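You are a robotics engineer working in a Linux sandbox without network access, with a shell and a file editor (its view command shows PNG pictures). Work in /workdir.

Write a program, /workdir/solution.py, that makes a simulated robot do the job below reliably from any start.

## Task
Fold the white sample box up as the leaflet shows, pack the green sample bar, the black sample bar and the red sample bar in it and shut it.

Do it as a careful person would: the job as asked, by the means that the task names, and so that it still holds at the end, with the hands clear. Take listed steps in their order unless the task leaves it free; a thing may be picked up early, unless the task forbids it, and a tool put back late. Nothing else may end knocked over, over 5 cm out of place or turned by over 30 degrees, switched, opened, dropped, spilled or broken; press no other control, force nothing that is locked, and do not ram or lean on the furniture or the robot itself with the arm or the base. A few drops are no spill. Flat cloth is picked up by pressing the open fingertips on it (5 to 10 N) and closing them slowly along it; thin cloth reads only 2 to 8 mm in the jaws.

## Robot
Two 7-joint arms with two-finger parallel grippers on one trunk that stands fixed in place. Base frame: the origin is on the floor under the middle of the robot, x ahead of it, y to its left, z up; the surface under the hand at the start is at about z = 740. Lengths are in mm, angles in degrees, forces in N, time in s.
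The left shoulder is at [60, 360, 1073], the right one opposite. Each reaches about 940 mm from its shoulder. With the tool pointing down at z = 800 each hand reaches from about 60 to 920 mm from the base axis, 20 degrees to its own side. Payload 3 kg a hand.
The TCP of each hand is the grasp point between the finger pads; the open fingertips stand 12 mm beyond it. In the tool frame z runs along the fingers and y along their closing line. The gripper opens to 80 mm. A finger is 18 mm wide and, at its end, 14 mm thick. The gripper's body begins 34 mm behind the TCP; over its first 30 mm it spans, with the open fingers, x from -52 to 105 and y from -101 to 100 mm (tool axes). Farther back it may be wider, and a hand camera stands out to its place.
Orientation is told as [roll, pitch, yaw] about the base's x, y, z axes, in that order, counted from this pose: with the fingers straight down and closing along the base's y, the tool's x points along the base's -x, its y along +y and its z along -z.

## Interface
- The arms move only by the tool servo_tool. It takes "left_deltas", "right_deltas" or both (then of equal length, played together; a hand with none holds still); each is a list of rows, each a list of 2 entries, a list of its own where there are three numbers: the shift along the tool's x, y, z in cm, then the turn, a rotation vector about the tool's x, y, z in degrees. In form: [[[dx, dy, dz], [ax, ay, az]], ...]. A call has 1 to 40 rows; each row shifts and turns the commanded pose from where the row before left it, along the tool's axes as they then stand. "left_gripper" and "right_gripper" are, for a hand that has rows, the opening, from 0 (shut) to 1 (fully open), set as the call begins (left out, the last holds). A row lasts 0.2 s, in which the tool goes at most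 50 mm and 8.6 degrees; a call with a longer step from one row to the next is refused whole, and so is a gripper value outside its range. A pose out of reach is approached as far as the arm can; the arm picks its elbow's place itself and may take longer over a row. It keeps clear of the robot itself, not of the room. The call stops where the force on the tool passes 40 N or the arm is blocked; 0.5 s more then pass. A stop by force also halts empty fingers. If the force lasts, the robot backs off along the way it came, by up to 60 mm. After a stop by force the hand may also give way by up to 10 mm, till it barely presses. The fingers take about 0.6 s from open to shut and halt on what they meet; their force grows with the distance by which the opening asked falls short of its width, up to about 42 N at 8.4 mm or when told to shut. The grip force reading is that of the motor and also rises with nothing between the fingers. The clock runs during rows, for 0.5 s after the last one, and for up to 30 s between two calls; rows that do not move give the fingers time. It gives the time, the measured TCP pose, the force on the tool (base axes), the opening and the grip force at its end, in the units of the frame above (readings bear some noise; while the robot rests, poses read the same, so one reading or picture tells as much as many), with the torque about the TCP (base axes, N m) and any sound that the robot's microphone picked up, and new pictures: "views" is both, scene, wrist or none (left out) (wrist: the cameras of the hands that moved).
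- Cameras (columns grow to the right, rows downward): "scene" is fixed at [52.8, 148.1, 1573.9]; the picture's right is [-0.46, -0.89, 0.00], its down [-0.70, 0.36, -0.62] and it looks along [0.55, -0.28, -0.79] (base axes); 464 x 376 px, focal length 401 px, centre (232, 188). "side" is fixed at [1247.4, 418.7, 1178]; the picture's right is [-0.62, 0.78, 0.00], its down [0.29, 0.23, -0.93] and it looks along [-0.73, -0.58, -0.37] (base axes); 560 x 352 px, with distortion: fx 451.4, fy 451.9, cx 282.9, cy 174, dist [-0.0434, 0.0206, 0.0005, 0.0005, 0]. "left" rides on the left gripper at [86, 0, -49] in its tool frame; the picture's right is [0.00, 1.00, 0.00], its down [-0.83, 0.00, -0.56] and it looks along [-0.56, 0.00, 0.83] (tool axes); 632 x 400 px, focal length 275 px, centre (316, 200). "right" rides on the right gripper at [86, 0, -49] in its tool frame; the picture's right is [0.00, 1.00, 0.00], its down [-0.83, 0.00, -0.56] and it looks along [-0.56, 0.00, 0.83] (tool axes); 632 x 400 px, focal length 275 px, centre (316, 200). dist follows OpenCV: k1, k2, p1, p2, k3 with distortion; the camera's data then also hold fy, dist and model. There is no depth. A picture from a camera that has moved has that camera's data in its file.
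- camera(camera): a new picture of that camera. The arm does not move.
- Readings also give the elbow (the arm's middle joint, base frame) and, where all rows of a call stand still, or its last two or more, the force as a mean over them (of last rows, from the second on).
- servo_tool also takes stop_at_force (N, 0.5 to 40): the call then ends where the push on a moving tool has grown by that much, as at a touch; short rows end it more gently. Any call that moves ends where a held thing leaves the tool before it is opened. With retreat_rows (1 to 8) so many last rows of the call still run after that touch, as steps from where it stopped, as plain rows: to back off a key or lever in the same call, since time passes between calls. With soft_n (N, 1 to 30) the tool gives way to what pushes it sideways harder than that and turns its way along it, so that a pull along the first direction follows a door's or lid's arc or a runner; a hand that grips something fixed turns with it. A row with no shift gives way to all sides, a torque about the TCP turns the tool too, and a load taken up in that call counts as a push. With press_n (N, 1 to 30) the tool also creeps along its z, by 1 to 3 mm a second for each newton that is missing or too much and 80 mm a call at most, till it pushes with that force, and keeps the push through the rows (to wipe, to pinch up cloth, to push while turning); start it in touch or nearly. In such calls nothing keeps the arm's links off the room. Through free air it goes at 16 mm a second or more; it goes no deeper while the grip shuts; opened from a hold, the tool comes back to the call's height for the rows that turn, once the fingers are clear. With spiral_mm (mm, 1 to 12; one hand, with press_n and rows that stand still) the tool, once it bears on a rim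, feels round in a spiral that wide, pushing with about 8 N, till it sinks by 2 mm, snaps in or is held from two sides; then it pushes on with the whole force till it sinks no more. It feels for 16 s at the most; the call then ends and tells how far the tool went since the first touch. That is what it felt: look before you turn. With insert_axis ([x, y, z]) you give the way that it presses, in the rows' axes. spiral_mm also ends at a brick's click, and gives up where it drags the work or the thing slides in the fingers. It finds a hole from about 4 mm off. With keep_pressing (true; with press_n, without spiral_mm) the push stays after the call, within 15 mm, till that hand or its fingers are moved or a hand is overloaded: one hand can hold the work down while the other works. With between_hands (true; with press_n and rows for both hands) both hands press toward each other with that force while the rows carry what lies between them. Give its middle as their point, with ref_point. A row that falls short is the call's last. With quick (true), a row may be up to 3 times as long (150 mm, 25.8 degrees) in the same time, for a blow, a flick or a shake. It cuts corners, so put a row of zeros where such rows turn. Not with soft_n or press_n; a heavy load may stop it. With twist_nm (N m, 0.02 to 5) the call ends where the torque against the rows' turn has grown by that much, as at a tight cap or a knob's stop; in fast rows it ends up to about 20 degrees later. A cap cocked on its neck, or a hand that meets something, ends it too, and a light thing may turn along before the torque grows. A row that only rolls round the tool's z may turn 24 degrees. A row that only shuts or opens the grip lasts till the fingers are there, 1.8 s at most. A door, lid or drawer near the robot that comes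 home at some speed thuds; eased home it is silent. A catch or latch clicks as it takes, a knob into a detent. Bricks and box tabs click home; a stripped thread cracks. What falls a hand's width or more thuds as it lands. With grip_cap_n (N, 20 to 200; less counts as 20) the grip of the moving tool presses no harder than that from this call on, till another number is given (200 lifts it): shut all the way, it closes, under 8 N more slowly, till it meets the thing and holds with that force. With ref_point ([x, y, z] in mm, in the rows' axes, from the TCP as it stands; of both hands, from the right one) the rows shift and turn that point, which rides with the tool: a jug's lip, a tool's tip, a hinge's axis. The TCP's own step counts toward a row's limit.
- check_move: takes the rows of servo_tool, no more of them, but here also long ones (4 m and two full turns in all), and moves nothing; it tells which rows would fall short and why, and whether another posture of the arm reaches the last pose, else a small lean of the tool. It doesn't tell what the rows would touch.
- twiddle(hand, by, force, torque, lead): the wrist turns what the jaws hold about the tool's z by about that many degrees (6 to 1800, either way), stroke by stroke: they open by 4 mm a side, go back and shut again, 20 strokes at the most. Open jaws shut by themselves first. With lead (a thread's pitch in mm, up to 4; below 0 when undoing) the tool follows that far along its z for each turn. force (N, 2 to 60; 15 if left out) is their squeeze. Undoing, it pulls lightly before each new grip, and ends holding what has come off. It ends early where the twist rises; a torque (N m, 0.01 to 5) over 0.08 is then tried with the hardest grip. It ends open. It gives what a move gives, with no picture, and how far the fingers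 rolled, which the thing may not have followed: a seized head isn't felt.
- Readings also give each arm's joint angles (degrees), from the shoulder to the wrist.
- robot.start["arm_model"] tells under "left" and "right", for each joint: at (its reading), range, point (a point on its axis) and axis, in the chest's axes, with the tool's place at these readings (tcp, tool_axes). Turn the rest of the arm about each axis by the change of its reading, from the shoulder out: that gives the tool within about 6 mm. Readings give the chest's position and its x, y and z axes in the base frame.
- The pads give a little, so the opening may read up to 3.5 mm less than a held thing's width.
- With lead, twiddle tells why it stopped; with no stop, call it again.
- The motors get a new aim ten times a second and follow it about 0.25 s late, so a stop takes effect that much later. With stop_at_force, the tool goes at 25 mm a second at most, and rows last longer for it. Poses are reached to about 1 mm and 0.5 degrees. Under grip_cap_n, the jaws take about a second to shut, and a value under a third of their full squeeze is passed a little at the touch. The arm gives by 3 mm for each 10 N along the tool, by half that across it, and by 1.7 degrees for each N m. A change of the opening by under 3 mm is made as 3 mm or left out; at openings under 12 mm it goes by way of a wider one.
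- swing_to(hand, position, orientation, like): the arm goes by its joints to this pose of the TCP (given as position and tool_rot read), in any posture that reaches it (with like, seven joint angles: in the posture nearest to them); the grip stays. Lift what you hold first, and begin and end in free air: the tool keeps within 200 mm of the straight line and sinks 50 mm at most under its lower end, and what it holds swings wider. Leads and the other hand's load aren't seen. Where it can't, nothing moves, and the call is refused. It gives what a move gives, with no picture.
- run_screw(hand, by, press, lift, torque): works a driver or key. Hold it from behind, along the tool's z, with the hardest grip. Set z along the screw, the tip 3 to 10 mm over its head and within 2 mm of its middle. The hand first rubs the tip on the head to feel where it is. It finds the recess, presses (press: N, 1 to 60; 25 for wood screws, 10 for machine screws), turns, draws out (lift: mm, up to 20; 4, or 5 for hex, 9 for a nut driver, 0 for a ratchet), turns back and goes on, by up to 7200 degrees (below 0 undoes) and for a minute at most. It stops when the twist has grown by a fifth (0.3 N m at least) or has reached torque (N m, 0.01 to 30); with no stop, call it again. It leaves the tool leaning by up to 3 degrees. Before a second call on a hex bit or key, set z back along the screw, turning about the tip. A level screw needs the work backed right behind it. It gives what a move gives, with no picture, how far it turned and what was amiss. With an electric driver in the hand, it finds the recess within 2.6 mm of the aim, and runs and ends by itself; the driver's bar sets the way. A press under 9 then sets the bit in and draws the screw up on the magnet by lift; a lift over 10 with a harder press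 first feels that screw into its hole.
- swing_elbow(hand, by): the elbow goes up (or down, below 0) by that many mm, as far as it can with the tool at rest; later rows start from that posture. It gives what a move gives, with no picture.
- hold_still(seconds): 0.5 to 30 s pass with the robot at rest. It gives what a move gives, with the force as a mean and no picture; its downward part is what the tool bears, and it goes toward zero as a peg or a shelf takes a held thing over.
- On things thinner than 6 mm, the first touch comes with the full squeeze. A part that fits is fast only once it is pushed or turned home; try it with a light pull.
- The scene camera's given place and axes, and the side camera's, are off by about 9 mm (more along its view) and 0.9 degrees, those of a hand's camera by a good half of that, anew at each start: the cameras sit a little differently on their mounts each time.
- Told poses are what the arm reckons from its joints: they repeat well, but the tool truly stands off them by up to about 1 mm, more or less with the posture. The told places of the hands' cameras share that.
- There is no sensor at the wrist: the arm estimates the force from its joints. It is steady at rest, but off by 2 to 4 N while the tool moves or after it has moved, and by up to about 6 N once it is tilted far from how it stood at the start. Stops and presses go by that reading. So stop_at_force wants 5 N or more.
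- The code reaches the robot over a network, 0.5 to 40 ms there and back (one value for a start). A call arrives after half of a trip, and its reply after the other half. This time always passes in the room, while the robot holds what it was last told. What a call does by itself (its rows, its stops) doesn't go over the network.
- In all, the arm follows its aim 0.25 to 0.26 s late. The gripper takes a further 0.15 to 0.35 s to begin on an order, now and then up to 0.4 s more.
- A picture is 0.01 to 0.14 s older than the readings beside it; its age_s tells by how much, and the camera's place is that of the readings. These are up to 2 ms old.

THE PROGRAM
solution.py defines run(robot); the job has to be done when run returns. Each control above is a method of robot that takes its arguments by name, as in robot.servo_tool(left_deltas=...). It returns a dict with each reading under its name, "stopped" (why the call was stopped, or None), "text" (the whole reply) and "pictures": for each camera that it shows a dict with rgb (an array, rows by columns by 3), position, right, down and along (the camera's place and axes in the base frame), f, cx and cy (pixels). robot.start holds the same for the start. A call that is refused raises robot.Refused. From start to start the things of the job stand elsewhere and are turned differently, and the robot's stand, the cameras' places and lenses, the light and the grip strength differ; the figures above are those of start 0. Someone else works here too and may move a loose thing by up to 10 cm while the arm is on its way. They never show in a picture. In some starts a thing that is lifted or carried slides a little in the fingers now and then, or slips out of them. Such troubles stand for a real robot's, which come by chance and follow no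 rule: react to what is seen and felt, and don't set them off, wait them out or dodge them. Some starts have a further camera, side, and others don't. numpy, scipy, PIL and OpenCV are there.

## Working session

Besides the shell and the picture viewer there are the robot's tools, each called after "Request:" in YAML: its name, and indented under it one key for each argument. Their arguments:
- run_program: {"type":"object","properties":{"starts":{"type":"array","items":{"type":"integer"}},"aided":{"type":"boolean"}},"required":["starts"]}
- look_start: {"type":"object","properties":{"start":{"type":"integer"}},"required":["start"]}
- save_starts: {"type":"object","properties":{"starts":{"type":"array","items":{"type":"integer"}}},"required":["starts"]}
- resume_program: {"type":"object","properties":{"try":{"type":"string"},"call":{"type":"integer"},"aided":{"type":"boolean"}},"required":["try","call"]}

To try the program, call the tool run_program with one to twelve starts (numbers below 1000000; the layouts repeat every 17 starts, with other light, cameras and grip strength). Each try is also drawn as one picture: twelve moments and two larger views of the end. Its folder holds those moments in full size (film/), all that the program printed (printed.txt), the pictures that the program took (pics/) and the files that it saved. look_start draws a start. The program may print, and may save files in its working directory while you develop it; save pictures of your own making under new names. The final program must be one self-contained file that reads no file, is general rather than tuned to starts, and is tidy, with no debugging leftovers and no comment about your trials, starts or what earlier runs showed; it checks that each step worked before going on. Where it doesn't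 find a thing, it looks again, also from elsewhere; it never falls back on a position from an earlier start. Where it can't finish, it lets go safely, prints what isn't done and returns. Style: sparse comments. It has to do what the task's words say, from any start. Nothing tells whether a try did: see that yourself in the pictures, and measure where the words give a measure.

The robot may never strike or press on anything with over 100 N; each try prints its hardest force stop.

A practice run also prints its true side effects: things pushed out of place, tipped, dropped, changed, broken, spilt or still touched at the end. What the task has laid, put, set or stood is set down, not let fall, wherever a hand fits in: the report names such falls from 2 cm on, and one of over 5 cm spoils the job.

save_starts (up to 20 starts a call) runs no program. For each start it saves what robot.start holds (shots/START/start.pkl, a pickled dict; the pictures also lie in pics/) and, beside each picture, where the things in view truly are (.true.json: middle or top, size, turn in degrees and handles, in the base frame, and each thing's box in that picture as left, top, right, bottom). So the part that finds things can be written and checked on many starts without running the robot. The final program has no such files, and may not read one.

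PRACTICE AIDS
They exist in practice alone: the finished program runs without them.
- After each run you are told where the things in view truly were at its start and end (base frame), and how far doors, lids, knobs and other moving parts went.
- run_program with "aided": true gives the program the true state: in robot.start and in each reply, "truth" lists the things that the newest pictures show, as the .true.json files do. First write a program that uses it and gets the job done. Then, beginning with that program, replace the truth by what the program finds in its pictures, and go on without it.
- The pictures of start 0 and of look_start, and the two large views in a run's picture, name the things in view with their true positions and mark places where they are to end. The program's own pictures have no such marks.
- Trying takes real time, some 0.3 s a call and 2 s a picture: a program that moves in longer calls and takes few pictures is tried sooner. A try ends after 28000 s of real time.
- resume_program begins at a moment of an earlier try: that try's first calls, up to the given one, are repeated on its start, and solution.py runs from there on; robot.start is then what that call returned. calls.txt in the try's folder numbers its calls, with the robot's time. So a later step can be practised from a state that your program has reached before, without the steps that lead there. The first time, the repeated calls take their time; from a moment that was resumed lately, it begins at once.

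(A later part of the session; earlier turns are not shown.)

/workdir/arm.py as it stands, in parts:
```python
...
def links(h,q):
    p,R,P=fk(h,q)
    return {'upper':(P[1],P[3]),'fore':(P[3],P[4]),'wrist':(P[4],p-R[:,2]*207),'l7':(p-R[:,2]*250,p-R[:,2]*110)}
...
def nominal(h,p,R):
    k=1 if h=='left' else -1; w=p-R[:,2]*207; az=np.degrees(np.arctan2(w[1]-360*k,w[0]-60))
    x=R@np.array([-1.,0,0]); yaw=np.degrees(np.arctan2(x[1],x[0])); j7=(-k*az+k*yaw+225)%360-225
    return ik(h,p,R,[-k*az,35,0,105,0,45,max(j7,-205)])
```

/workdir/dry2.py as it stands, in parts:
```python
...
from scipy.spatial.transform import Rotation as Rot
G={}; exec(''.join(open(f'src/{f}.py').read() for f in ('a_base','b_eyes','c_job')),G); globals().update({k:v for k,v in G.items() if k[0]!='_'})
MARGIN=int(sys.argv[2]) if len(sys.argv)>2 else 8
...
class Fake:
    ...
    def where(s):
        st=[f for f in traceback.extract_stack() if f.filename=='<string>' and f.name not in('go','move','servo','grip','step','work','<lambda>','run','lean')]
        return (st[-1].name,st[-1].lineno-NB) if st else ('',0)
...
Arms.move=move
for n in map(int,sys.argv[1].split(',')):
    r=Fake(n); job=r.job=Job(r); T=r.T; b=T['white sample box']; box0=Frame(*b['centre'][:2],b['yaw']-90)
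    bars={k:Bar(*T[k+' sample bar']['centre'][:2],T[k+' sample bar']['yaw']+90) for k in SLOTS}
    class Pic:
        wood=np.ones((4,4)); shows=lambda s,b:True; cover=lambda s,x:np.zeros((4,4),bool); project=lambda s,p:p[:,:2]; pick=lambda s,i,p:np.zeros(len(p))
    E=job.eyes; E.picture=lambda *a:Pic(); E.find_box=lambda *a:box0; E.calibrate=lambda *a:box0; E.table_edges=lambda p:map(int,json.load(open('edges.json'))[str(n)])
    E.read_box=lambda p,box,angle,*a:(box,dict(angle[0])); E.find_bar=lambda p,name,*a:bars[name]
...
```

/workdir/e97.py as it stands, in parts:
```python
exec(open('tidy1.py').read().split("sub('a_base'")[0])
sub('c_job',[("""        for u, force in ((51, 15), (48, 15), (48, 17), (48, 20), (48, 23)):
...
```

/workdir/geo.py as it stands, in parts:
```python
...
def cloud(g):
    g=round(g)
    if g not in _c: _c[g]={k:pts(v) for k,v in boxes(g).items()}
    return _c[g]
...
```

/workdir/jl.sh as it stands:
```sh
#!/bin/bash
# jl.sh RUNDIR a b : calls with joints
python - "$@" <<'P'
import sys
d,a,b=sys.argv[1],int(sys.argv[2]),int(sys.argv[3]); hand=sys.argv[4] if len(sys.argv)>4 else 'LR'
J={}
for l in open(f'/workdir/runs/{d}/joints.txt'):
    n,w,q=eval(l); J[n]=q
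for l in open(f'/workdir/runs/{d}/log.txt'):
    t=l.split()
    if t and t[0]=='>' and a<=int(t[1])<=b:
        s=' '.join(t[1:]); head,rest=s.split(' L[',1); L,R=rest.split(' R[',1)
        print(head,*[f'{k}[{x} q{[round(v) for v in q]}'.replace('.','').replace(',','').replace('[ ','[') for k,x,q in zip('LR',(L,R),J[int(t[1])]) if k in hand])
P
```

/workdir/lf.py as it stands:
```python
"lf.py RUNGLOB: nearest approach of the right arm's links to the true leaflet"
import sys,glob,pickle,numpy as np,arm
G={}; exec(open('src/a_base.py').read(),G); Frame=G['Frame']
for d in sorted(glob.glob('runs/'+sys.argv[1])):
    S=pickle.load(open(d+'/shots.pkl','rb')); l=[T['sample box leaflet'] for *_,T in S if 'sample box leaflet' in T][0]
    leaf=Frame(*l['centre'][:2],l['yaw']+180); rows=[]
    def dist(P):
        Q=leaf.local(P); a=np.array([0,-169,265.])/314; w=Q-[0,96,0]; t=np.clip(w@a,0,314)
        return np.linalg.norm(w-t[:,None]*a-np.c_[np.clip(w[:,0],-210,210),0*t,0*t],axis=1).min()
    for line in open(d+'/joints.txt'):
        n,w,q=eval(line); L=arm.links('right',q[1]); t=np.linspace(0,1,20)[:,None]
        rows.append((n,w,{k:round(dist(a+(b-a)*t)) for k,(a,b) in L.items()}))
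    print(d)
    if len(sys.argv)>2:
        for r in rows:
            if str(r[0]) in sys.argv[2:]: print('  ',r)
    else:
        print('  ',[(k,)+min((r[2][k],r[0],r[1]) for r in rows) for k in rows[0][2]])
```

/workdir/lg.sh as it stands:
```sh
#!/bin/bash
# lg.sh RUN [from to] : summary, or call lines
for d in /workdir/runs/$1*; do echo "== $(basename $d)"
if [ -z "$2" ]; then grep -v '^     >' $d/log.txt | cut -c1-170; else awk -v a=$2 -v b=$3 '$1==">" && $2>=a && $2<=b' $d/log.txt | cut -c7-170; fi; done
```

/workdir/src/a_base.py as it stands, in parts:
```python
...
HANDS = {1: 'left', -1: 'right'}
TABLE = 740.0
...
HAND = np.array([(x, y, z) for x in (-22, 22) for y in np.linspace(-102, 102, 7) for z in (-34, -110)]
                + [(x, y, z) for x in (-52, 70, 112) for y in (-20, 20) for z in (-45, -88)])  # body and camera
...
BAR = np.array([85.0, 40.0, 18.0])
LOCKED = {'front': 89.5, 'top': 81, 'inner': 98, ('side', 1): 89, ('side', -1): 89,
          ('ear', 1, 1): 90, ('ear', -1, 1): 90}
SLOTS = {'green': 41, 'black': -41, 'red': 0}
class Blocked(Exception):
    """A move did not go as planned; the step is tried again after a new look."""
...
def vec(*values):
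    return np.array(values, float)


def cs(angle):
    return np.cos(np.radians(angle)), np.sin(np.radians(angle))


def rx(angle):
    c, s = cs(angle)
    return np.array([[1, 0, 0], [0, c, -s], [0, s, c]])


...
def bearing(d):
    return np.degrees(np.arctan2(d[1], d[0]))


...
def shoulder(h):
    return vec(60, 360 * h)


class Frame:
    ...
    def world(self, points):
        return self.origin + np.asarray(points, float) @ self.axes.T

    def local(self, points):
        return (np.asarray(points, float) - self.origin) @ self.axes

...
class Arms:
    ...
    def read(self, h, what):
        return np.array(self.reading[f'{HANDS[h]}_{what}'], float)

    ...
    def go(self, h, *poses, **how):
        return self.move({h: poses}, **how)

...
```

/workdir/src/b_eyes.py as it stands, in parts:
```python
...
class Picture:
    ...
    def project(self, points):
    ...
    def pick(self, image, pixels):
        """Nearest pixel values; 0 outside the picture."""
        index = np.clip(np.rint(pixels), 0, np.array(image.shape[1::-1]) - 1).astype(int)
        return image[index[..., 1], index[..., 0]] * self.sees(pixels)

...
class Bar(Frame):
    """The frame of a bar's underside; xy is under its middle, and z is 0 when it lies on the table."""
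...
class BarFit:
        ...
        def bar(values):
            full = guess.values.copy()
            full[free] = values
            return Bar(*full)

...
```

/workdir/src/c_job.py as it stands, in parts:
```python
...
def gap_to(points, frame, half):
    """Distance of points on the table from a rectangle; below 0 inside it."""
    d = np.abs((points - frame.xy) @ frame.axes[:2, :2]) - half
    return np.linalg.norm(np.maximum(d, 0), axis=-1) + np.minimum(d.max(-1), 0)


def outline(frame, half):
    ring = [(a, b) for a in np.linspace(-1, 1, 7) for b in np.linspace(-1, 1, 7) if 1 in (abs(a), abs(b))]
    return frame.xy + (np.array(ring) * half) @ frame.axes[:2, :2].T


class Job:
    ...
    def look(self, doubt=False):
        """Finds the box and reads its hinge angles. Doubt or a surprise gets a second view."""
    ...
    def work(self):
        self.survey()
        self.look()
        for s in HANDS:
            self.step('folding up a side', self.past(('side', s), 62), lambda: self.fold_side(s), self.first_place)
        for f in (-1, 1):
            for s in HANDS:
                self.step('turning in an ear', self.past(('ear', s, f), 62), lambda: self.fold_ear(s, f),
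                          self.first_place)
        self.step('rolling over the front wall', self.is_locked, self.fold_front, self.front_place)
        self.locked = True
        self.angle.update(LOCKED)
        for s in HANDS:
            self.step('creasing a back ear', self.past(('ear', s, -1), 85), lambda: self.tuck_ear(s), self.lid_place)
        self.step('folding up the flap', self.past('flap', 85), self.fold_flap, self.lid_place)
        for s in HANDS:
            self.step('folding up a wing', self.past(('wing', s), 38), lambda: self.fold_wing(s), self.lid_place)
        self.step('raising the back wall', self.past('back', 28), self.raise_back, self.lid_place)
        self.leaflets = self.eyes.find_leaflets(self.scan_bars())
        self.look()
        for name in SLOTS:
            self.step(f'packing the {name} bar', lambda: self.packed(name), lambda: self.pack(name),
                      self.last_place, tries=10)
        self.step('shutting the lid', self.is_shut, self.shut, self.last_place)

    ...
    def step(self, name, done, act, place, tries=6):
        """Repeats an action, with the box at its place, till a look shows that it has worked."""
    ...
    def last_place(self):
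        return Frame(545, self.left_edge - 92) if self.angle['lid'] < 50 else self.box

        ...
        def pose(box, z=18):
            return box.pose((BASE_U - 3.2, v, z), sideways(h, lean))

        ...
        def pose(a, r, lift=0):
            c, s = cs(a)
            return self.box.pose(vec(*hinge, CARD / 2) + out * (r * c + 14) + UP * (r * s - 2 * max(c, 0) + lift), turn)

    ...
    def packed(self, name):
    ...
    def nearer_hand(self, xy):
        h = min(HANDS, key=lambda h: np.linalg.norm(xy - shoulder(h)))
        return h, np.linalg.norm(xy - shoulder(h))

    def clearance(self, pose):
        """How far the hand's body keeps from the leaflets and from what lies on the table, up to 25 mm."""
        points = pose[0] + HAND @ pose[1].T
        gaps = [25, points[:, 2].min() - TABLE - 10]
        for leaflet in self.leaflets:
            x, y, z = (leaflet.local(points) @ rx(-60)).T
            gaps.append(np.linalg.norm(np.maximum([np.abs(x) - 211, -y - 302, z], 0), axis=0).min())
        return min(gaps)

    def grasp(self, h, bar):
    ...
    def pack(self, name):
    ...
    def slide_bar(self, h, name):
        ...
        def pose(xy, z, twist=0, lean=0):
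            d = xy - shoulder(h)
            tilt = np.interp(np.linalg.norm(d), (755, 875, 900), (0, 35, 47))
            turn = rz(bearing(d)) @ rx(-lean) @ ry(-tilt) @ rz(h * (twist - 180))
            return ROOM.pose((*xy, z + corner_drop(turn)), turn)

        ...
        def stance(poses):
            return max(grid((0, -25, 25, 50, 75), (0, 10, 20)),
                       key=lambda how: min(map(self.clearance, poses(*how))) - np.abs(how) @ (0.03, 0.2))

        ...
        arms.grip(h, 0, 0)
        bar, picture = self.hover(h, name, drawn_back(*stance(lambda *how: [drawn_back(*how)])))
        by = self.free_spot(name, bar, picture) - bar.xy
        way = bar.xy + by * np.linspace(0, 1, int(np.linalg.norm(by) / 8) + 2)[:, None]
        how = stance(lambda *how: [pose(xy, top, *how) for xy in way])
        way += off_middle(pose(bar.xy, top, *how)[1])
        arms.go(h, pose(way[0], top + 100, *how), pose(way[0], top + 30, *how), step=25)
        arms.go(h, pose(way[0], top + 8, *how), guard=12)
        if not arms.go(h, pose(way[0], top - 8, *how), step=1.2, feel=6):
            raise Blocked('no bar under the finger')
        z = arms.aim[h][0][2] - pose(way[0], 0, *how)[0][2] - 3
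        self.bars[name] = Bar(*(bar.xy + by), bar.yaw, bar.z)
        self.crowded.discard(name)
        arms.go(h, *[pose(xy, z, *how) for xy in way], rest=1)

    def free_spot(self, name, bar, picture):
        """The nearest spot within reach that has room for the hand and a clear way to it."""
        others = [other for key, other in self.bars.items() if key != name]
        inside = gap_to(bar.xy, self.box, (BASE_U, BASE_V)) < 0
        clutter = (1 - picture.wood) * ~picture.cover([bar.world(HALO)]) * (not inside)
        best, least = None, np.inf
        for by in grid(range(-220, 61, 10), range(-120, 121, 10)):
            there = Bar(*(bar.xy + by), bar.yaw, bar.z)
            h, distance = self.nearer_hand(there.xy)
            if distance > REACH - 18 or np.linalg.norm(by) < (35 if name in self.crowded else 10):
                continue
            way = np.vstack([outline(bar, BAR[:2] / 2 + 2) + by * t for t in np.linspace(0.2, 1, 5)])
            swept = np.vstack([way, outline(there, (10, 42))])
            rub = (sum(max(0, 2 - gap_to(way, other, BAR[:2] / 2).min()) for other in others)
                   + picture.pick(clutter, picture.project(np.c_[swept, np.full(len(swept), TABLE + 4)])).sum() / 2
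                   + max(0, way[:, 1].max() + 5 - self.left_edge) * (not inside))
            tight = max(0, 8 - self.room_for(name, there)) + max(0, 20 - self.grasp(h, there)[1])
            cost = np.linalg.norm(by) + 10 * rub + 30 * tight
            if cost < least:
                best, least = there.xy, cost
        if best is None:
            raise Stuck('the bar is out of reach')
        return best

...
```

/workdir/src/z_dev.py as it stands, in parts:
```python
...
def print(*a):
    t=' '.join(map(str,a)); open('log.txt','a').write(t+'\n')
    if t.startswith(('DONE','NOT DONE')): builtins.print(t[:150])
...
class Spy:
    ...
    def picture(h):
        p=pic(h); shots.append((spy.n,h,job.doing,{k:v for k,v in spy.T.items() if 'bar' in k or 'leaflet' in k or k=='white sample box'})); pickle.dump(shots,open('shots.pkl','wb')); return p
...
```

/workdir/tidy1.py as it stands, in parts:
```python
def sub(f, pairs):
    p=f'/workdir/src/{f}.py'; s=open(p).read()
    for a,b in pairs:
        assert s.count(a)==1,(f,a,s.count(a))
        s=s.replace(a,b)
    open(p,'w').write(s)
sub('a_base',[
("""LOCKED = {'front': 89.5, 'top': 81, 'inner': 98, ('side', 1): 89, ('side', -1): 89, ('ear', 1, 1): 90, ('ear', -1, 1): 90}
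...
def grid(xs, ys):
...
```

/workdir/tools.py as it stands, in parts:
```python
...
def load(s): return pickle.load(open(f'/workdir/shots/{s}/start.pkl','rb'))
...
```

```bash
cd /workdir && cat arm.py; ./lg.sh 100_start113 2>/dev/null | tail -45; ./jl.sh 100_start113 405 440 R
```

```text
import numpy as np
from scipy.spatial.transform import Rotation as Rot
from scipy.optimize import least_squares
from tools import load
M=load(0)['arm_model']
def fk(h,q):
    m=M[h]; R=np.eye(3); t=np.zeros(3); P=[]
    for p,ax,at,a in zip(m['point'],m['axis'],m['at'],q):
        p=np.array(p,float); P.append(R@p+t)
        Q=Rot.from_rotvec(np.array(ax)/np.linalg.norm(ax)*(a-at),degrees=True).as_matrix()
        t=t+R@(p-Q@p); R=R@Q
    return R@np.array(m['tcp'])+t+[0,0,1073],R@np.array(m['tool_axes']).T,np.array(P)+[0,0,1073]
def ik(h,p,R,q0=None,w=.02):
    lo,hi=np.array(M[h]['range']).T
    q0=np.array(M[h]['at'],float) if q0 is None else np.array(q0,float)
    def f(q):
        a,B,_=fk(h,q); return np.r_[a-p,Rot.from_matrix(B.T@R).as_rotvec()*200,q[2]*w]
    s=least_squares(f,np.clip(q0,lo+1.1,hi-1.1),bounds=(lo+1,hi-1)); return s.x,np.linalg.norm(s.fun[:6])
def segd(a,b,c,d):
    t=np.linspace(0,1,25)[:,None]; A=a+(b-a)*t; B=c+(d-c)*t
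    return np.linalg.norm(A[:,None]-B[None],axis=2).min()
def links(h,q):
    p,R,P=fk(h,q)
    return {'upper':(P[1],P[3]),'fore':(P[3],P[4]),'wrist':(P[4],p-R[:,2]*207),'l7':(p-R[:,2]*250,p-R[:,2]*110)}
def armarm(ql,qr):
    A,B=links('left',ql),links('right',qr)
    return sorted((round(segd(*A[i],*B[j])),i,j) for i in A for j in B)[:3]

def nominal(h,p,R):
    k=1 if h=='left' else -1; w=p-R[:,2]*207; az=np.degrees(np.arctan2(w[1]-360*k,w[0]-60))
    x=R@np.array([-1.,0,0]); yaw=np.degrees(np.arctan2(x[1],x[0])); j7=(-k*az+k*yaw+225)%360-225
    return ik(h,p,R,[-k*az,35,0,105,0,45,max(j7,-205)])
== 100_start113
18 24s survey 0 (624,-11,-10)   
26 41s up a side 0 (514,52,1)   
35 57s up a side 0 (502,57,0) lf=4  
57 107s up a side 1 (504,56,-1) s+=80  
77 161s up a side 1 (506,58,0) s-=81  
91 203s in an ear 1 (505,55,2) be+=83  
106 247s in an ear 1 (504,58,0) s-=77 be-=83  
120 289s in an ear 1 (505,56,-0) s+=76 fe+=83  
134 332s in an ear 1 (506,59,1) fe-=83  
   ! 165 stopped in row 3 (left hand): the held thing left the tool; the comman
   ! 167 stopped in row 2 (left hand): the held thing left the tool; the comman
191 436s the front wall 1 (507,59,1) fw=89 wt=81 iw=98 s+=89 fe+=90 s-=89 fe-=90  
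200 458s a back ear 0 (575,58,-0)   
214 487s a back ear 1 (575,58,-0) be+=92  
228 518s a back ear 1 (577,57,0) be-=90  
251 572s up the flap 1 (580,64,2) lf=99  
270 613s up a wing 1 (580,66,4) w+=45  
279 631s up a wing 0 (576,58,0)   
299 671s up a wing 1 (576,57,-1) w-=46  
313 710s the back wall 1 (577,57,-1) bw=40  
320 722s the back wall 1 (577,57,-1)   
329 738s the green bar 0 (543,58,-0)   
339 760s the green bar 1 (543,58,-0)   
353 786s the green bar 2 (543,58,-0)   
363 808s the black bar 1 (543,58,-0)   
377 835s the black bar 2 (543,58,-0)   
385 850s the red bar 1 (543,63,-0)   
packing the red bar: no bar under the finger
399 877s the red bar 2 (543,63,-0)   
packing the red bar: the bar has moved
410 896s the red bar 3 (543,63,-0)   
   ! 414 stopped in row 9 (right hand): the arm was blocked; the commanded pose
packing the red bar: stopped in row 9 (right hand): the arm was blocked; the commanded pose is now the measured one
423 917s the red bar 4 (543,63,-0)   
432 936s the red bar 5 (543,63,-0)   
   ! 436 stopped in row 9 (right hand): the arm was blocked; the commanded pose
packing the red bar: stopped in row 9 (right hand): the arm was blocked; the commanded pose is now the measured one
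445 958s the red bar 6 (543,63,-0)   
456 988s the red bar 7 (543,63,-0)   
466 1007s the red bar 8 (543,63,-0)   
480 1034s the red bar 9 (543,63,-0)   
499 1070s the lid 1 (550,65,-1) bw=88 lid=76 w+=87 w-=87  
516 1103s the lid 2 (550,65,-1) wt=90 iw=89 lid=92 ERR lf-35 w+-9 w--9 
DONE 1103
405 view R[-50 -135 280] F[1 1 0] g0 q[25 -2 8 127 0 55 -56]
408 view R[50 -135 380] F[-0 -0 -0] g0 q[22 8 6 99 -1 73 -61]
411 slide_bar R[49 -135 380] F[-0 -0 -0] g0 q[22 8 6 99 -1 73 -61]
412 hover R[280 -343 125] F[-0 -0 1] g0 q[8 46 2 84 -35 40 -178]
414 slide_bar R[330 -368 69] F[-0 -1 0] g0 q[-3 60 10 69 -14 35 -173]
415 let_go R[315 -369 117] F[-0 -1 -1] g0 q[-4 51 11 77 -14 35 -172]
416 let_go R[315 -369 201] F[1 -1 -0] g0 q[-6 44 13 77 -13 43 -173]
417 view R[-51 -135 281] F[-0 -0 0] g0 q[17 -2 16 127 1 55 -57]
418 straighten R[-50 -135 280] F[0 -0 0] g0 q[17 -2 16 127 1 55 -57]
421 view R[50 -135 380] F[1 0 -0] g0 q[15 9 14 98 -2 73 -60]
424 spread R[-2 -4 30] F[1 0 0] g0 q[21 43 21 105 -24 37 -124]
425 spread R[-3 -4 8] F[1 0 -0] g0 q[22 46 20 104 -25 35 -123]
426 spread R[-2 1 8] F[1 1 -1] g0 q[22 46 20 103 -25 36 -123]
427 spread R[-2 1 8] F[1 0 0] g52 q[22 46 20 103 -25 35 -123]
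428 spread R[57 0 200] F[-1 0 -0] g44 q[17 34 26 92 -16 58 -132]
429 view R[-50 -135 281] F[1 0 0] g44 q[15 -2 19 127 1 55 -57]
430 straighten R[-50 -135 280] F[0 -0 0] g44 q[15 -2 19 127 1 55 -57]
433 slide_bar R[-50 -135 280] F[0 -0 0] g0 q[15 -2 19 127 1 55 -57]
434 hover R[279 -347 127] F[-0 -0 1] g0 q[1 46 10 84 -43 42 -174]
436 slide_bar R[329 -371 52] F[1 -0 1] g0 q[-9 63 18 68 -25 35 -168]
437 let_go R[313 -372 100] F[0 -1 -0] g0 q[-11 54 19 76 -24 36 -167]
438 let_go R[313 -372 201] F[-1 -0 -1] g0 q[-13 46 22 77 -22 44 -169]
439 view R[-51 -134 281] F[1 -0 0] g0 q[6 -2 27 127 1 55 -57]
440 straighten R[-50 -135 280] F[1 -0 0] g0 q[24 -2 9 127 0 55 -57]
```

```bash
cd /workdir && ls runs/100_start113/ runs/100_start113/film; ls runs/100_start113/pics | tail -50 | tr '\n' ' '
```

```text
runs/100_start113/:
calls.txt
film
film.png
joints.txt
log.txt
looks.pkl
pics
printed.txt
shots.pkl
solution.py

runs/100_start113/film:
00_0s.png
01_41s.png
02_81s.png
03_124s.png
04_180s.png
05_258s.png
06_342s.png
07_469s.png
08_654s.png
09_810s.png
10_955s.png
11_1103s.png
```

View /workdir/runs/100_start113/film/10_955s.png

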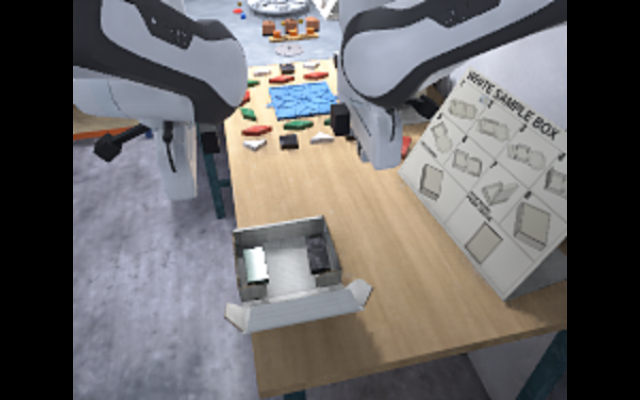

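```bash
cd /workdir && python - <<'E'
import pickle,glob,numpy as np
for d in sorted(glob.glob('runs/099_*')+glob.glob('runs/100_*')):
    S=pickle.load(open(d+'/shots.pkl','rb'))
    L=[(n,T['sample box leaflet']) for n,h,w,T in S if 'sample box leaflet' in T]
    a,b=L[0][1],L[-1][1]
    print(d,len(L),L[0][0],L[-1][0],np.round(a['centre']),round(a['yaw'],1),np.round(np.array(b['centre'])-a['centre'],1),round(b['yaw']-a['yaw'],1))
print(a)
E
python lf.py '100_start113' 412 414 434 436 446 447 448 449 450
```

```text
runs/099_start100 16 3 415 [ 639. -397.  873.] 180.0 [0. 0. 0.] 0.0
runs/099_start101 15 3 401 [ 617. -417.  873.] 179.0 [0. 0. 0.] 0.0
runs/099_start102 28 3 391 [ 538. -405.  873.] -177.0 [0. 0. 0.] 0.0
runs/099_start103 44 3 408 [ 564. -428.  873.] 173.0 [0. 0. 0.] 0.0
runs/099_start104 19 3 473 [ 523. -491.  873.] 172.0 [0. 0. 0.] 0.0
runs/099_start105 13 3 385 [ 499. -542.  873.] 178.0 [0. 0. 0.] 0.0
runs/099_start106 16 3 418 [ 622. -567.  873.] -176.0 [0. 0. 0.] 0.0
runs/099_start107 14 3 395 [ 540. -414.  873.] 173.0 [0. 0. 0.] 0.0
runs/099_start108 14 3 396 [ 572. -399.  873.] -174.0 [0. 0. 0.] 0.0
runs/099_start109 16 3 464 [ 622. -346.  873.] -173.0 [0. 0. 0.] 0.0
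runs/100_start110 19 3 401 [ 564. -351.  873.] -169.0 [0. 0. 0.] 0.0
runs/100_start111 40 3 497 [ 544. -394.  873.] -172.0 [0. 0. 0.] 0.0
runs/100_start112 19 3 465 [ 578. -411.  873.] -164.0 [0. 0. 0.] 0.0
runs/100_start113 19 3 469 [ 573. -371.  873.] -170.0 [-84. -31.   0.] 5.0
runs/100_start114 55 3 426 [ 519. -410.  873.] 178.0 [0. 0. 0.] 0.0
runs/100_start115 14 3 396 [ 573. -401.  873.] 180.0 [0. 0. 0.] 0.0
runs/100_start116 13 3 423 [ 618. -511.  873.] -177.0 [0. 0. 0.] 0.0
runs/100_start117 19 3 485 [ 639. -397.  873.] 180.0 [0. 0. 0.] 0.0
runs/100_start118 14 3 384 [ 617. -417.  873.] 179.0 [0. 0. 0.] 0.0
runs/100_start119 26 3 315 [ 538. -405.  873.] -177.0 [0. 0. 0.] 0.0
{'name': 'sample box leaflet', 'centre': [538.0, -405.0, 873.0], 'size': [420.0, 193.0, 265.0], 'yaw': -177.0, 'tilt': 0, 'foot_top_z': [740.0, 1005.0]}
runs/100_start113
   (412, 'hover', {'upper': 264, 'fore': 161, 'wrist': 161, 'l7': 122})
   (414, 'slide_bar', {'upper': 192, 'fore': 69, 'wrist': 69, 'l7': 70})
   (434, 'hover', {'upper': 256, 'fore': 157, 'wrist': 157, 'l7': 121})
   (436, 'slide_bar', {'upper': 171, 'fore': 53, 'wrist': 53, 'l7': 63})
   (446, 'slide_bar', {'upper': 345, 'fore': 439, 'wrist': 473, 'l7': 435})
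   (447, 'hover', {'upper': 260, 'fore': 159, 'wrist': 159, 'l7': 122})
   (449, 'slide_bar', {'upper': 179, 'fore': 57, 'wrist': 57, 'l7': 65})
   (450, 'slide_bar', {'upper': 168, 'fore': 45, 'wrist': 45, 'l7': 59})
```

```bash
cd /workdir && python - <<'E'
import pickle,glob,numpy as np
S=pickle.load(open('runs/100_start113/shots.pkl','rb'))
for n,h,w,T in S:
    if n>300: print(n,h,w,[(k[:6],np.round(v['centre']).tolist(),v['yaw']) for k,v in T.items() if 'leaflet' in k or 'red' in k])
E
./jl.sh 100_start113 445 470 R; cat runs/100_start113/printed.txt | tail -20
```

```text
312 1 raising the back wall [('red sa', [863.0, -209.0, 749.0], -128.0)]
313 -1 raising the back wall [('red sa', [863.0, -209.0, 749.0], -128.0)]
315 1 raising the back wall [('red sa', [863.0, -209.0, 749.0], -128.0), ('sample', [573.0, -371.0, 873.0], -170.0)]
316 -1 raising the back wall [('red sa', [863.0, -209.0, 749.0], -128.0), ('sample', [573.0, -371.0, 873.0], -170.0)]
319 1 raising the back wall [('red sa', [863.0, -209.0, 749.0], -128.0)]
320 -1 raising the back wall [('red sa', [863.0, -209.0, 749.0], -128.0)]
328 1 packing the green bar [('red sa', [863.0, -209.0, 749.0], -128.0)]
329 -1 packing the green bar [('red sa', [863.0, -209.0, 749.0], -128.0)]
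332 1 packing the green bar [('red sa', [863.0, -209.0, 749.0], -128.0)]
338 1 packing the green bar [('red sa', [863.0, -209.0, 749.0], -128.0)]
339 -1 packing the green bar [('red sa', [863.0, -209.0, 749.0], -128.0)]
342 1 packing the green bar [('red sa', [863.0, -209.0, 749.0], -128.0)]
352 1 packing the green bar [('red sa', [863.0, -209.0, 749.0], -128.0)]
353 -1 packing the green bar [('red sa', [863.0, -209.0, 749.0], -128.0)]
356 -1 packing the black bar [('red sa', [863.0, -209.0, 749.0], -128.0)]
362 1 packing the black bar [('red sa', [863.0, -209.0, 749.0], -128.0)]
363 -1 packing the black bar [('red sa', [863.0, -209.0, 749.0], -128.0)]
366 -1 packing the black bar [('red sa', [863.0, -209.0, 749.0], -128.0)]
376 1 packing the black bar [('red sa', [863.0, -209.0, 749.0], -128.0)]
377 -1 packing the black bar [('red sa', [863.0, -209.0, 749.0], -128.0)]
384 1 packing the red bar [('red sa', [863.0, -209.0, 749.0], -128.0)]
385 -1 packing the red bar [('red sa', [863.0, -209.0, 749.0], -128.0)]
388 -1 packing the red bar [('red sa', [863.0, -209.0, 749.0], -128.0), ('sample', [573.0, -371.0, 873.0], -170.0)]
395 1 packing the red bar [('red sa', [871.0, -310.0, 749.0], -123.0)]
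396 -1 packing the red bar [('red sa', [871.0, -310.0, 749.0], -123.0)]
398 1 packing the red bar [('red sa', [871.0, -310.0, 749.0], -123.0)]
399 -1 packing the red bar [('red sa', [871.0, -310.0, 749.0], -123.0)]
402 -1 packing the red bar [('red sa', [871.0, -310.0, 749.0], -123.0), ('sample', [573.0, -371.0, 873.0], -170.0)]
406 1 packing the red bar [('red sa', [871.0, -310.0, 749.0], -123.0)]
407 -1 packing the red bar [('red sa', [871.0, -310.0, 749.0], -123.0)]
409 1 packing the red bar [('red sa', [871.0, -310.0, 749.0], -123.0)]
410 -1 packing the red bar [('red sa', [871.0, -310.0, 749.0], -123.0)]
413 -1 packing the red bar [('red sa', [871.0, -310.0, 749.0], -123.0), ('sample', [573.0, -371.0, 873.0], -170.0)]
419 1 packing the red bar [('red sa', [871.0, -310.0, 749.0], -123.0)]
420 -1 packing the red bar [('red sa', [871.0, -310.0, 749.0], -123.0)]
422 1 packing the red bar [('red sa', [871.0, -310.0, 749.0], -123.0)]
423 -1 packing the red bar [('red sa', [871.0, -310.0, 749.0], -123.0)]
431 1 packing the red bar [('red sa', [871.0, -310.0, 749.0], -123.0)]
432 -1 packing the red bar [('red sa', [871.0, -310.0, 749.0], -123.0)]
435 -1 packing the red bar [('red sa', [871.0, -310.0, 749.0], -123.0), ('sample', [574.0, -373.0, 873.0], -171.0)]
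441 1 packing the red bar [('red sa', [871.0, -310.0, 749.0], -123.0)]
442 -1 packing the red bar [('red sa', [871.0, -310.0, 749.0], -123.0)]
444 1 packing the red bar [('red sa', [871.0, -310.0, 749.0], -123.0)]
445 -1 packing the red bar [('red sa', [871.0, -310.0, 749.0], -123.0)]
448 -1 packing the red bar [('red sa', [871.0, -310.0, 749.0], -123.0), ('sample', [578.0, -385.0, 873.0], -173.0)]
455 1 packing the red bar [('red sa', [660.0, -196.0, 749.0], -118.0)]
456 -1 packing the red bar [('red sa', [660.0, -196.0, 749.0], -118.0)]
459 -1 packing the red bar [('red sa', [660.0, -196.0, 749.0], -118.0), ('sample', [489.0, -402.0, 873.0], -165.0)]
465 1 packing the red bar [('red sa', [662.0, -166.0, 749.0], -115.0)]
466 -1 packing the red bar [('red sa', [662.0, -166.0, 749.0], -115.0)]
469 -1 packing the red bar [('red sa', [662.0, -166.0, 749.0], -115.0), ('sample', [489.0, -402.0, 873.0], -165.0)]
479 1 packing the red bar [('red sa', [540.0, 64.0, 752.0], -90.0)]
480 -1 packing the red bar [('red sa', [540.0, 64.0, 752.0], -90.0)]
495 1 shutting the lid [('red sa', [547.0, 66.0, 752.0], -90.0)]
496 -1 shutting the lid [('red sa', [547.0, 66.0, 752.0], -90.0)]
498 1 shutting the lid [('red sa', [547.0, 66.0, 752.0], -90.0)]
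499 -1 shutting the lid [('red sa', [547.0, 66.0, 752.0], -90.0)]
512 1 shutting the lid [('red sa', [547.0, 66.0, 752.0], -90.0)]
513 -1 shutting the lid [('red sa', [547.0, 66.0, 752.0], -90.0)]
515 1 shutting the lid [('red sa', [547.0, 66.0, 752.0], -90.0)]
516 -1 shutting the lid [('red sa', [547.0, 66.0, 752.0], -90.0)]
446 slide_bar R[49 -135 380] F[1 -1 -0] g0 q[22 8 7 99 -1 73 -61]
447 hover R[280 -345 127] F[-0 -0 0] g0 q[5 46 5 84 -39 41 -176]
449 slide_bar R[330 -370 52] F[-0 -0 -1] g0 q[-5 62 12 68 -17 34 -171]
450 slide_bar R[330 -370 29] F[0 -1 1] g0 q[-5 65 12 66 -18 33 -171]
451 slide_bar R[331 -370 21] F[0 -2 0] g0 q[-4 66 12 65 -18 33 -171]
452 slide_bar R[111 -252 18] F[3 1 9] g0 q[-1 41 17 109 -20 32 -167]
453 view R[-51 -137 279] F[1 0 0] g0 q[11 -3 22 128 1 54 -57]
454 straighten R[-50 -135 279] F[0 0 0] g0 q[32 -2 1 127 0 54 -57]
457 slide_bar R[-50 -135 280] F[1 -0 -0] g0 q[32 -2 1 127 0 54 -56]
458 hover R[92 -258 134] F[-0 -1 -0] g0 q[18 23 -2 116 1 41 -180]
460 slide_bar R[115 -262 52] F[0 1 1] g0 q[30 37 -14 110 -3 35 -124]
461 slide_bar R[114 -262 29] F[1 0 0] g0 q[31 40 -15 109 -2 33 -124]
462 slide_bar R[114 -262 21] F[-1 1 0] g0 q[31 41 -14 109 -2 32 -124]
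463 slide_bar R[118 -232 21] F[1 -4 7] g0 q[32 42 -13 107 -2 32 -123]
464 view R[-50 -136 280] F[0 -0 -0] g0 q[48 -2 -15 127 -1 55 -56]
467 carry_bar R[-50 -136 280] F[0 -0 -0] g54 q[48 -2 -15 127 -1 55 -56]
468 hover R[117 -229 109] F[1 -0 0] g54 q[31 31 -13 109 10 41 -140]
470 carry_bar R[120 -229 56] F[1 -2 0] g54 q[30 38 -12 107 12 36 -145]
DONE 1103
```

```bash
cd /workdir && cat > ed104.py <<'E'
exec(open('tidy1.py').read().split("sub('a_base'")[0])
sub('c_job',[
('''        """How far the hand's body keeps from the leaflets and from what lies on the table, up to 25 mm."""
        points = pose[0] + HAND @ pose[1].T
        gaps = [25, points[:, 2].min() - TABLE - 10]
        for leaflet in self.leaflets:
            x, y, z = (leaflet.local(points) @ rx(-60)).T
            gaps.append(np.linalg.norm(np.maximum([np.abs(x) - 211, -y - 302, z], 0), axis=0).min())
        return min(gaps)
''','''        """How far the hand and its forearm keep from the leaflets and from what lies on the table, up to 25 mm."""
        position, axes = pose
        hand, head = position + HAND @ axes.T, position - 207 * axes[:, 2]
        forearm = vec(*shoulder(self.nearer_hand(position[:2])[0]), 1270) - head
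        wrist = head + 88 * axes[:, :2] @ cs(bearing(forearm @ axes))
        arm = np.vstack([head, wrist + np.outer((0, 0.1, 0.2, 0.3), forearm)])
        gaps = [25, hand[:, 2].min() - TABLE - 10]
        for leaflet in self.leaflets:
            for points, radius in ((hand, 0), (arm, 80)):
                x, y, z = (leaflet.local(points) @ rx(-60)).T
                gaps.append(np.linalg.norm(np.maximum([np.abs(x) - 211, -y - 302, z], 0), axis=0).min() - radius)
        return min(gaps)
'''),
('''tilt = np.interp(np.linalg.norm(d), (755, 875, 900), (0, 35, 47))''','''tilt = np.interp(np.linalg.norm(d) + lean / 2, (755, 875, 900), (0, 35, 47))'''),
('''grid((0, -25, 25, 50, 75), (0, 10, 20))''','''grid((0, -25, 25, 50, 75), (0, 10, 20, 30))'''),
('''step=1.2, feel=6):
            raise Blocked('no bar under the finger')''','''step=1, feel=6):
            raise Blocked('no bar under the finger')'''),
('''        self.crowded.discard(name)
        arms.go(h, *[pose(xy, z, *how) for xy in way], rest=1)
''','''        self.crowded.discard(name)
        arms.go(h, pose(way[0], z, *how), step=0.6)
        arms.go(h, *[pose(xy, z, *how) for xy in way], rest=1)
'''),
('''        clutter = (1 - picture.wood)''','''        stands = [Frame(*leaflet.world((0, -97, 0))[:2], leaflet.yaw) for leaflet in self.leaflets]
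        clutter = (1 - picture.wood)'''),
('''range(-120, 121, 10)):
            there''','''range(-120, 241, 10)):
            there'''),
('''for t in np.linspace(0.2, 1, 5)])''','''for t in np.linspace(0.125, 1, 8)])'''),
('''                   + picture.pick(clutter, picture.project(np.c_[swept, np.full(len(swept), TABLE + 4)])).sum() / 2
''','''                   + sum(5 * max(0, 15 - gap_to(way, stand, (211, 97)).min()) for stand in stands)
                   + picture.pick(clutter, picture.project(np.c_[swept, np.full(len(swept), TABLE + 4)])).sum() / 3
'''),
('tries=10)','tries=14)'),
])
E
python ed104.py && sed -n '/def free_spot/,/return best/p' src/c_job.py; cat geo.py | head -60
```

```text
    def free_spot(self, name, bar, picture):
        """The nearest spot within reach that has room for the hand and a clear way to it."""
        others = [other for key, other in self.bars.items() if key != name]
        inside = gap_to(bar.xy, self.box, (BASE_U, BASE_V)) < 0
        stands = [Frame(*leaflet.world((0, -97, 0))[:2], leaflet.yaw) for leaflet in self.leaflets]
        clutter = (1 - picture.wood) * ~picture.cover([bar.world(HALO)]) * (not inside)
        best, least = None, np.inf
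        for by in grid(range(-220, 61, 10), range(-120, 241, 10)):
            there = Bar(*(bar.xy + by), bar.yaw, bar.z)
            h, distance = self.nearer_hand(there.xy)
            if distance > REACH - 18 or np.linalg.norm(by) < (35 if name in self.crowded else 10):
                continue
            way = np.vstack([outline(bar, BAR[:2] / 2 + 2) + by * t for t in np.linspace(0.125, 1, 8)])
            swept = np.vstack([way, outline(there, (10, 42))])
            rub = (sum(max(0, 2 - gap_to(way, other, BAR[:2] / 2).min()) for other in others)
                   + sum(5 * max(0, 15 - gap_to(way, stand, (211, 97)).min()) for stand in stands)
                   + picture.pick(clutter, picture.project(np.c_[swept, np.full(len(swept), TABLE + 4)])).sum() / 3
                   + max(0, way[:, 1].max() + 5 - self.left_edge) * (not inside))
            tight = max(0, 8 - self.room_for(name, there)) + max(0, 20 - self.grasp(h, there)[1])
            cost = np.linalg.norm(by) + 10 * rub + 30 * tight
            if cost < least:
                best, least = there.xy, cost
        if best is None:
            raise Stuck('the bar is out of reach')
        return best
import numpy as np
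from scipy.spatial.transform import Rotation as Rot
def boxes(g):
    h=g/2
    B={'body':[-22,22,-102,102,-112,-34],'block':[-52,-22,-17,17,-90,-46],'cam':[75,113,-15,15,-85,-45],'strut':[22,80,-6,6,-100,-65],
       'l7':[-45,45,-45,45,-250,-112],'nub':[-45,30,-92,-40,-160,-118]}
    for s in (1,-1):
        y=sorted((s*h,s*(h+14))); B['tip%d'%s]=[-9,9,*y,-6,12]
        y=sorted((s*(h+4),s*(h+20))); B['mid%d'%s]=[-10,10,*y,-14,-6]
        y=sorted((s*(h+8),s*(h+26))); B['shank%d'%s]=[-10.5,10.5,*y,-34,-14]
    return B
def pts(bx,st=7):
    ax=[np.linspace(bx[2*i],bx[2*i+1],max(2,int((bx[2*i+1]-bx[2*i])/st)+1)) for i in range(3)]
    G=np.stack(np.meshgrid(*ax,indexing='ij'),-1); m=np.zeros(G.shape[:3],bool)
    m[0]=m[-1]=True; m[:,0]=m[:,-1]=True; m[:,:,0]=m[:,:,-1]=True
    return G[m]
def sdf(P,bx):
    bx=np.array(bx,float); c=(bx[::2]+bx[1::2])/2; e=(bx[1::2]-bx[::2])/2
    q=np.abs(P-c)-e
_c={}
def cloud(g):
    g=round(g)
    if g not in _c: _c[g]={k:pts(v) for k,v in boxes(g).items()}
    return _c[g]
def handhand(a,ga,b,gb):
    best=(999,'')
    if np.linalg.norm(a[0]-b[0])>450: return best
    Bb=boxes(gb)
    for k,P in cloud(ga).items():
        Q=((P@a[1].T+a[0])-b[0])@b[1]
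        for j,bx in Bb.items():
            d=sdf(Q,bx).min()
            if d<best[0]: best=(round(d),k+'-'+j)
    return best
def R_(ax,a): return Rot.from_euler(ax,a,degrees=True).as_matrix()
def panels(A):
    "name -> (origin, rotation, local box); local x away from hinge, z = inside face normal"
    out={}; I=np.eye(3); g=lambda k:A.get(k,0)
    def child(o,R,at,heading,ang): return o+R@np.array(at,float),R@R_('z',heading)@R_('y',-ang)
    o=np.array([0,0,1.5]); out['base']=(o,I,[-76.5,76.5,-96.5,96.5,-1.5,1.5])
    for s,n in ((1,'r'),(-1,'l')):
        so,sR=child(o,I,(0,96.5*s,0),90*s,g(n+'s')); out[n+'s']=(so,sR,[0,43.5,-74,74,-1.5,1.5])
        for f,m,ln in ((1,'fe',55),(-1,'be',50)):
            eo,eR=child(so,sR,(22.5,-s*f*74,0),-s*f*90,g(n+m)); out[n+m]=(eo,eR,[0,ln,-19.5,19.5,-1.5,1.5])
    fo,fR=child(o,I,(76.5,0,0),0,g('fw')); out['fw']=(fo,fR,[0,43.5,-96.5,96.5,-1.5,1.5])
    to,tR=child(fo,fR,(43.5,0,0),0,g('wt')); out['wt']=(to,tR,[0,6.5,-94,94,-1.5,1.5])
    io,iR=child(to,tR,(6.5,0,0),0,g('iw')); out['iw']=(io,iR,[0,44,-93,93,-1.5,1.5])
    bo,bR=child(o,I,(-76.5,0,0),180,g('bw')); out['bw']=(bo,bR,[0,43.5,-96.5,96.5,-1.5,1.5])
    lo,lR=child(bo,bR,(43.5,0,0),0,g('lid')); out['lid']=(lo,lR,[0,142,-92,92,-1.5,1.5])
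    out['lf']=(*child(lo,lR,(142,0,0),0,g('lf')),[0,36,-85,85,-1.5,1.5])
    for s,n in ((1,'r'),(-1,'l')): out[n+'lw']=(*child(lo,lR,(70,-92*s,0),-90*s,g(n+'lw')),[0,35.5,-55,55,-1.5,1.5])
    return out
def handcard(p,R,g,A,foot=-275,skip=('tip','mid','shank')):
    best=(999,''); env=(999,'')
    Pn=panels(A)
    for k,P in cloud(g).items():
        Q=P@R.T+p
        d=((Q[:,1]-foot+Q[:,2]*.466)*.906)[Q[:,2]<275]
        if len(d) and d.min()<env[0]: env=(round(d.min()),k+'-leaflet')
```

```bash
cd /workdir && cat > dry3.py <<'E'
"python dry3.py starts [srcdir]: packs the right-most bar moved 100 mm in several directions; clearance to the true leaflet"
import sys,json,numpy as np,geo,arm,time
SRC=sys.argv[2] if len(sys.argv)>2 else 'src'
starts=sys.argv[1]; sys.argv=sys.argv[:1]+[starts,'8']
code=open('dry2.py').read().split("for n in map(int")[0].replace("f'src/{f}.py'",f"f'{SRC}/{{f}}.py'")
exec(code)
def leafd(leaf,P):
    Q=leaf.local(P); a=np.array([0,-169,265.])/314; w=Q-[0,96,0]; t=np.clip(w@a,0,314)
    return np.linalg.norm(w-t[:,None]*a-np.c_[np.clip(w[:,0],-210,210),0*t,0*t],axis=1).min()
def check(s,hs,full):
    for h in hs:
        p,R=s.p[h]
        if p[2]>1000: continue
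        w=s.where()[0]
        s.m['hand']=min(s.m['hand'],(round(min(leafd(s.leaf,P@R.T+p) for k,P in geo.cloud(s.g[h]).items())),w))
        if full:
            q,e=arm.nominal(HANDS[h],p,R); L=arm.links(HANDS[h],q); t=np.linspace(0,1,15)[:,None]
            s.m['arm']=min(s.m['arm'],(round(min(leafd(s.leaf,a+(b-a)*t) for a,b in L.values())),w)); s.m['reach']=min(s.m['reach'],(-round(e),w)); s.m['j4']=min(s.m['j4'],(round(q[3]),w))
Fake.check=check
for n in map(int,starts.split(',')):
  for ang in (None,-150,-120,-90,-60,180):
    r=Fake(n); job=r.job=Job(r); T=r.T; r.m=dict.fromkeys(('hand','arm','reach','j4','way'),(999,''))
    bars={k:Bar(*T[k+' sample bar']['centre'][:2],T[k+' sample bar']['yaw']+90) for k in SLOTS}
    name=min(bars,key=lambda k:bars[k].xy[1]); b=bars[name]
    if ang is not None:
        for dist in (100,80,60,40):
            nb=Bar(*(b.xy+dist*np.array(cs(ang))),b.yaw)
            if gap_to(outline(nb,BAR[:2]/2),r.leaf,(211,97)).min()>5: break
        else: continue
        bars[name]=nb
    b0=bars[name]
    class Pic:
        wood=np.ones((4,4)); shows=lambda s,b:True; cover=lambda s,x:np.zeros((4,4),bool); project=lambda s,p:p[:,:2]; pick=lambda s,i,p:np.zeros(len(p))
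    E=job.eyes; E.picture=lambda *a:Pic(); job.left_edge,job.near_edge=map(int,json.load(open('edges.json'))[str(n)])
    job.box=job.last_place(); job.locked=True; job.bars=dict(bars); job.angle.update(LOCKED,back=45)
    E.read_box=lambda p,box,angle,*a:(box,dict(angle[0])); E.find_bar=lambda p,name,*a:bars[name]
    job.leaflets=[Frame(*r.leaf.world((0,96.5,0))[:2],r.leaf.yaw)]
    def wrap_(name,after):
        f=getattr(job,name)
        def g(*a): t=time.process_time(); out=f(*a); after(out,*a); cpu.append(time.process_time()-t) if name=='free_spot' else 0; return out
        setattr(job,name,g)
    at=lambda v:Bar(*job.box.world((-3,v,0))[:2],0,3); slides=[]; cpu=[0]
    def slid(o,k,bar,p):
        bars[k]=Bar(*o,bar.yaw); slides.append(o.round().astype(int).tolist())
        r.m['way']=min(r.m['way'],(round(min(gap_to(outline(bar,BAR[:2]/2)+(o-bar.xy)*t,r.leaf,(211,97)).min() for t in np.linspace(0,1,30))),''))
    wrap_('carry_bar',lambda o,h,k:bars.update({k:at(SLOTS[k])})); wrap_('free_spot',slid)
    try: job.look(); job.step('packing',lambda:job.packed(name),lambda:job.pack(name),job.last_place,tries=6); res=''
    except Stuck as e: res=str(e)
    m=r.m; bad=m['hand'][0]<8 or m['arm'][0]<85 or m['reach'][0]<0 or m['way'][0]<8 or res
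    print('!' if bad else ' ',n,ang,b0.xy.round(),slides,' '.join(f'{k}{v[0]}{v[1][:2]}' for k,v in m.items() if v[0]<999),res,f'cpu{max(cpu):.0f}',flush=True)
E
nproc; time python dry3.py 11
```

```text
2
! 11 None [ 863. -210.] [] hand178wh arm303wh reach0wh j495wh it did not work after several tries cpu0
! 11 -150 [ 811. -240.] [] hand178wh arm303wh reach0wh j495wh it did not work after several tries cpu0
! 11 -120 [ 823. -279.] [] hand178wh arm303wh reach0wh j495wh it did not work after several tries cpu0
! 11 -90 [ 863. -310.] [] hand178wh arm303wh reach0wh j495wh it did not work after several tries cpu0
! 11 -60 [ 913. -297.] [] hand178wh arm303wh reach0wh j495wh it did not work after several tries cpu0
! 11 180 [ 783. -210.] [] hand178wh arm303wh reach0wh j495wh it did not work after several tries cpu0
real	0m10.408s
user	0m10.360s
sys	0m0.089s
```

```bash
cd /workdir && sed -i "s/^exec(code)/exec(compile(code,'dry2.py','exec'))/" dry3.py && time python dry3.py 11; python dry3.py 11 src_bak100
```

```text
! 11 None [ 863. -210.] [] hand178sp arm303sp reach0sp j495sp it did not work after several tries cpu0
! 11 -150 [ 811. -240.] [] hand178sp arm303sp reach0sp j495sp it did not work after several tries cpu0
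! 11 -120 [ 823. -279.] [] hand178sp arm303sp reach0sp j495sp it did not work after several tries cpu0
! 11 -90 [ 863. -310.] [] hand178sp arm303sp reach0sp j495sp it did not work after several tries cpu0
! 11 -60 [ 913. -297.] [] hand178sp arm303sp reach0sp j495sp it did not work after several tries cpu0
! 11 180 [ 783. -210.] [] hand178sp arm303sp reach0sp j495sp it did not work after several tries cpu0
! 11 None [ 863. -210.] [] hand178sp arm303sp reach0sp j495sp it did not work after several tries cpu0
! 11 -150 [ 811. -240.] [] hand178sp arm303sp reach0sp j495sp it did not work after several tries cpu0
! 11 -120 [ 823. -279.] [] hand178sp arm303sp reach0sp j495sp it did not work after several tries cpu0
! 11 -90 [ 863. -310.] [] hand178sp arm303sp reach0sp j495sp it did not work after several tries cpu0
! 11 -60 [ 913. -297.] [] hand178sp arm303sp reach0sp j495sp it did not work after several tries cpu0
! 11 180 [ 783. -210.] [] hand178sp arm303sp reach0sp j495sp it did not work after several tries cpu0
real	0m10.226s
user	0m10.201s
sys	0m0.065s
```

```bash
cd /workdir && sed -i "s/^    name=min(bars,key=lambda k:bars\[k\].xy\[1\]); b=bars\[name\]/    bars=dict(zip(SLOTS,sorted(bars.values(),key=lambda b:b.xy[1]))); name='green'; b=bars[name]/" dry3.py && (time python dry3.py 11 > /tmp/a.txt &  python dry3.py 11 src_bak100 > /tmp/b.txt; wait); cat /tmp/a.txt; echo; cat /tmp/b.txt
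```

```text
  11 None [ 863. -210.] [[773, -150]] hand30ca arm102sl reach0ca j465sl way56  cpu1
  11 -150 [ 811. -240.] [[761, -120]] hand22sl arm104sl reach0ca j469sl way9  cpu1
! 11 -120 [ 823. -279.] [[773, -149]] hand0sl arm54sl reach0ca j467sl way2  cpu1
! 11 -90 [ 863. -310.] [[773, -150]] hand0sl arm67sl reach0ca j465sl way17  cpu1
! 11 -60 [ 913. -297.] [[783, -157]] hand23ca arm59sl reach0ca j455sl way43  cpu0
  11 180 [ 783. -210.] [[763, -160]] hand23ca arm95sl reach0ca j474sl way15  cpu1

  11 None [ 863. -210.] [[773, -150]] hand30ca arm103sl reach0ca j465sl way56  cpu0
  11 -150 [ 811. -240.] [[761, -160]] hand23ca arm108sl reach0ca j464sl way9  cpu0
! 11 -120 [ 823. -279.] [[763, -159]] hand2sl arm80sl reach0ca j464sl way-1  cpu0
! 11 -90 [ 863. -310.] [[643, -190], [643, -170]] hand0sl arm50sl reach0ca j466sl way-30  cpu1
! 11 -60 [ 913. -297.] [[703, -177]] hand12sl arm39sl reach0ca j457sl way0  cpu0
  11 180 [ 783. -210.] [[763, -160]] hand23ca arm96sl reach0ca j474sl way15  cpu0
real	0m11.601s
user	0m11.422s
sys	0m0.046s
```

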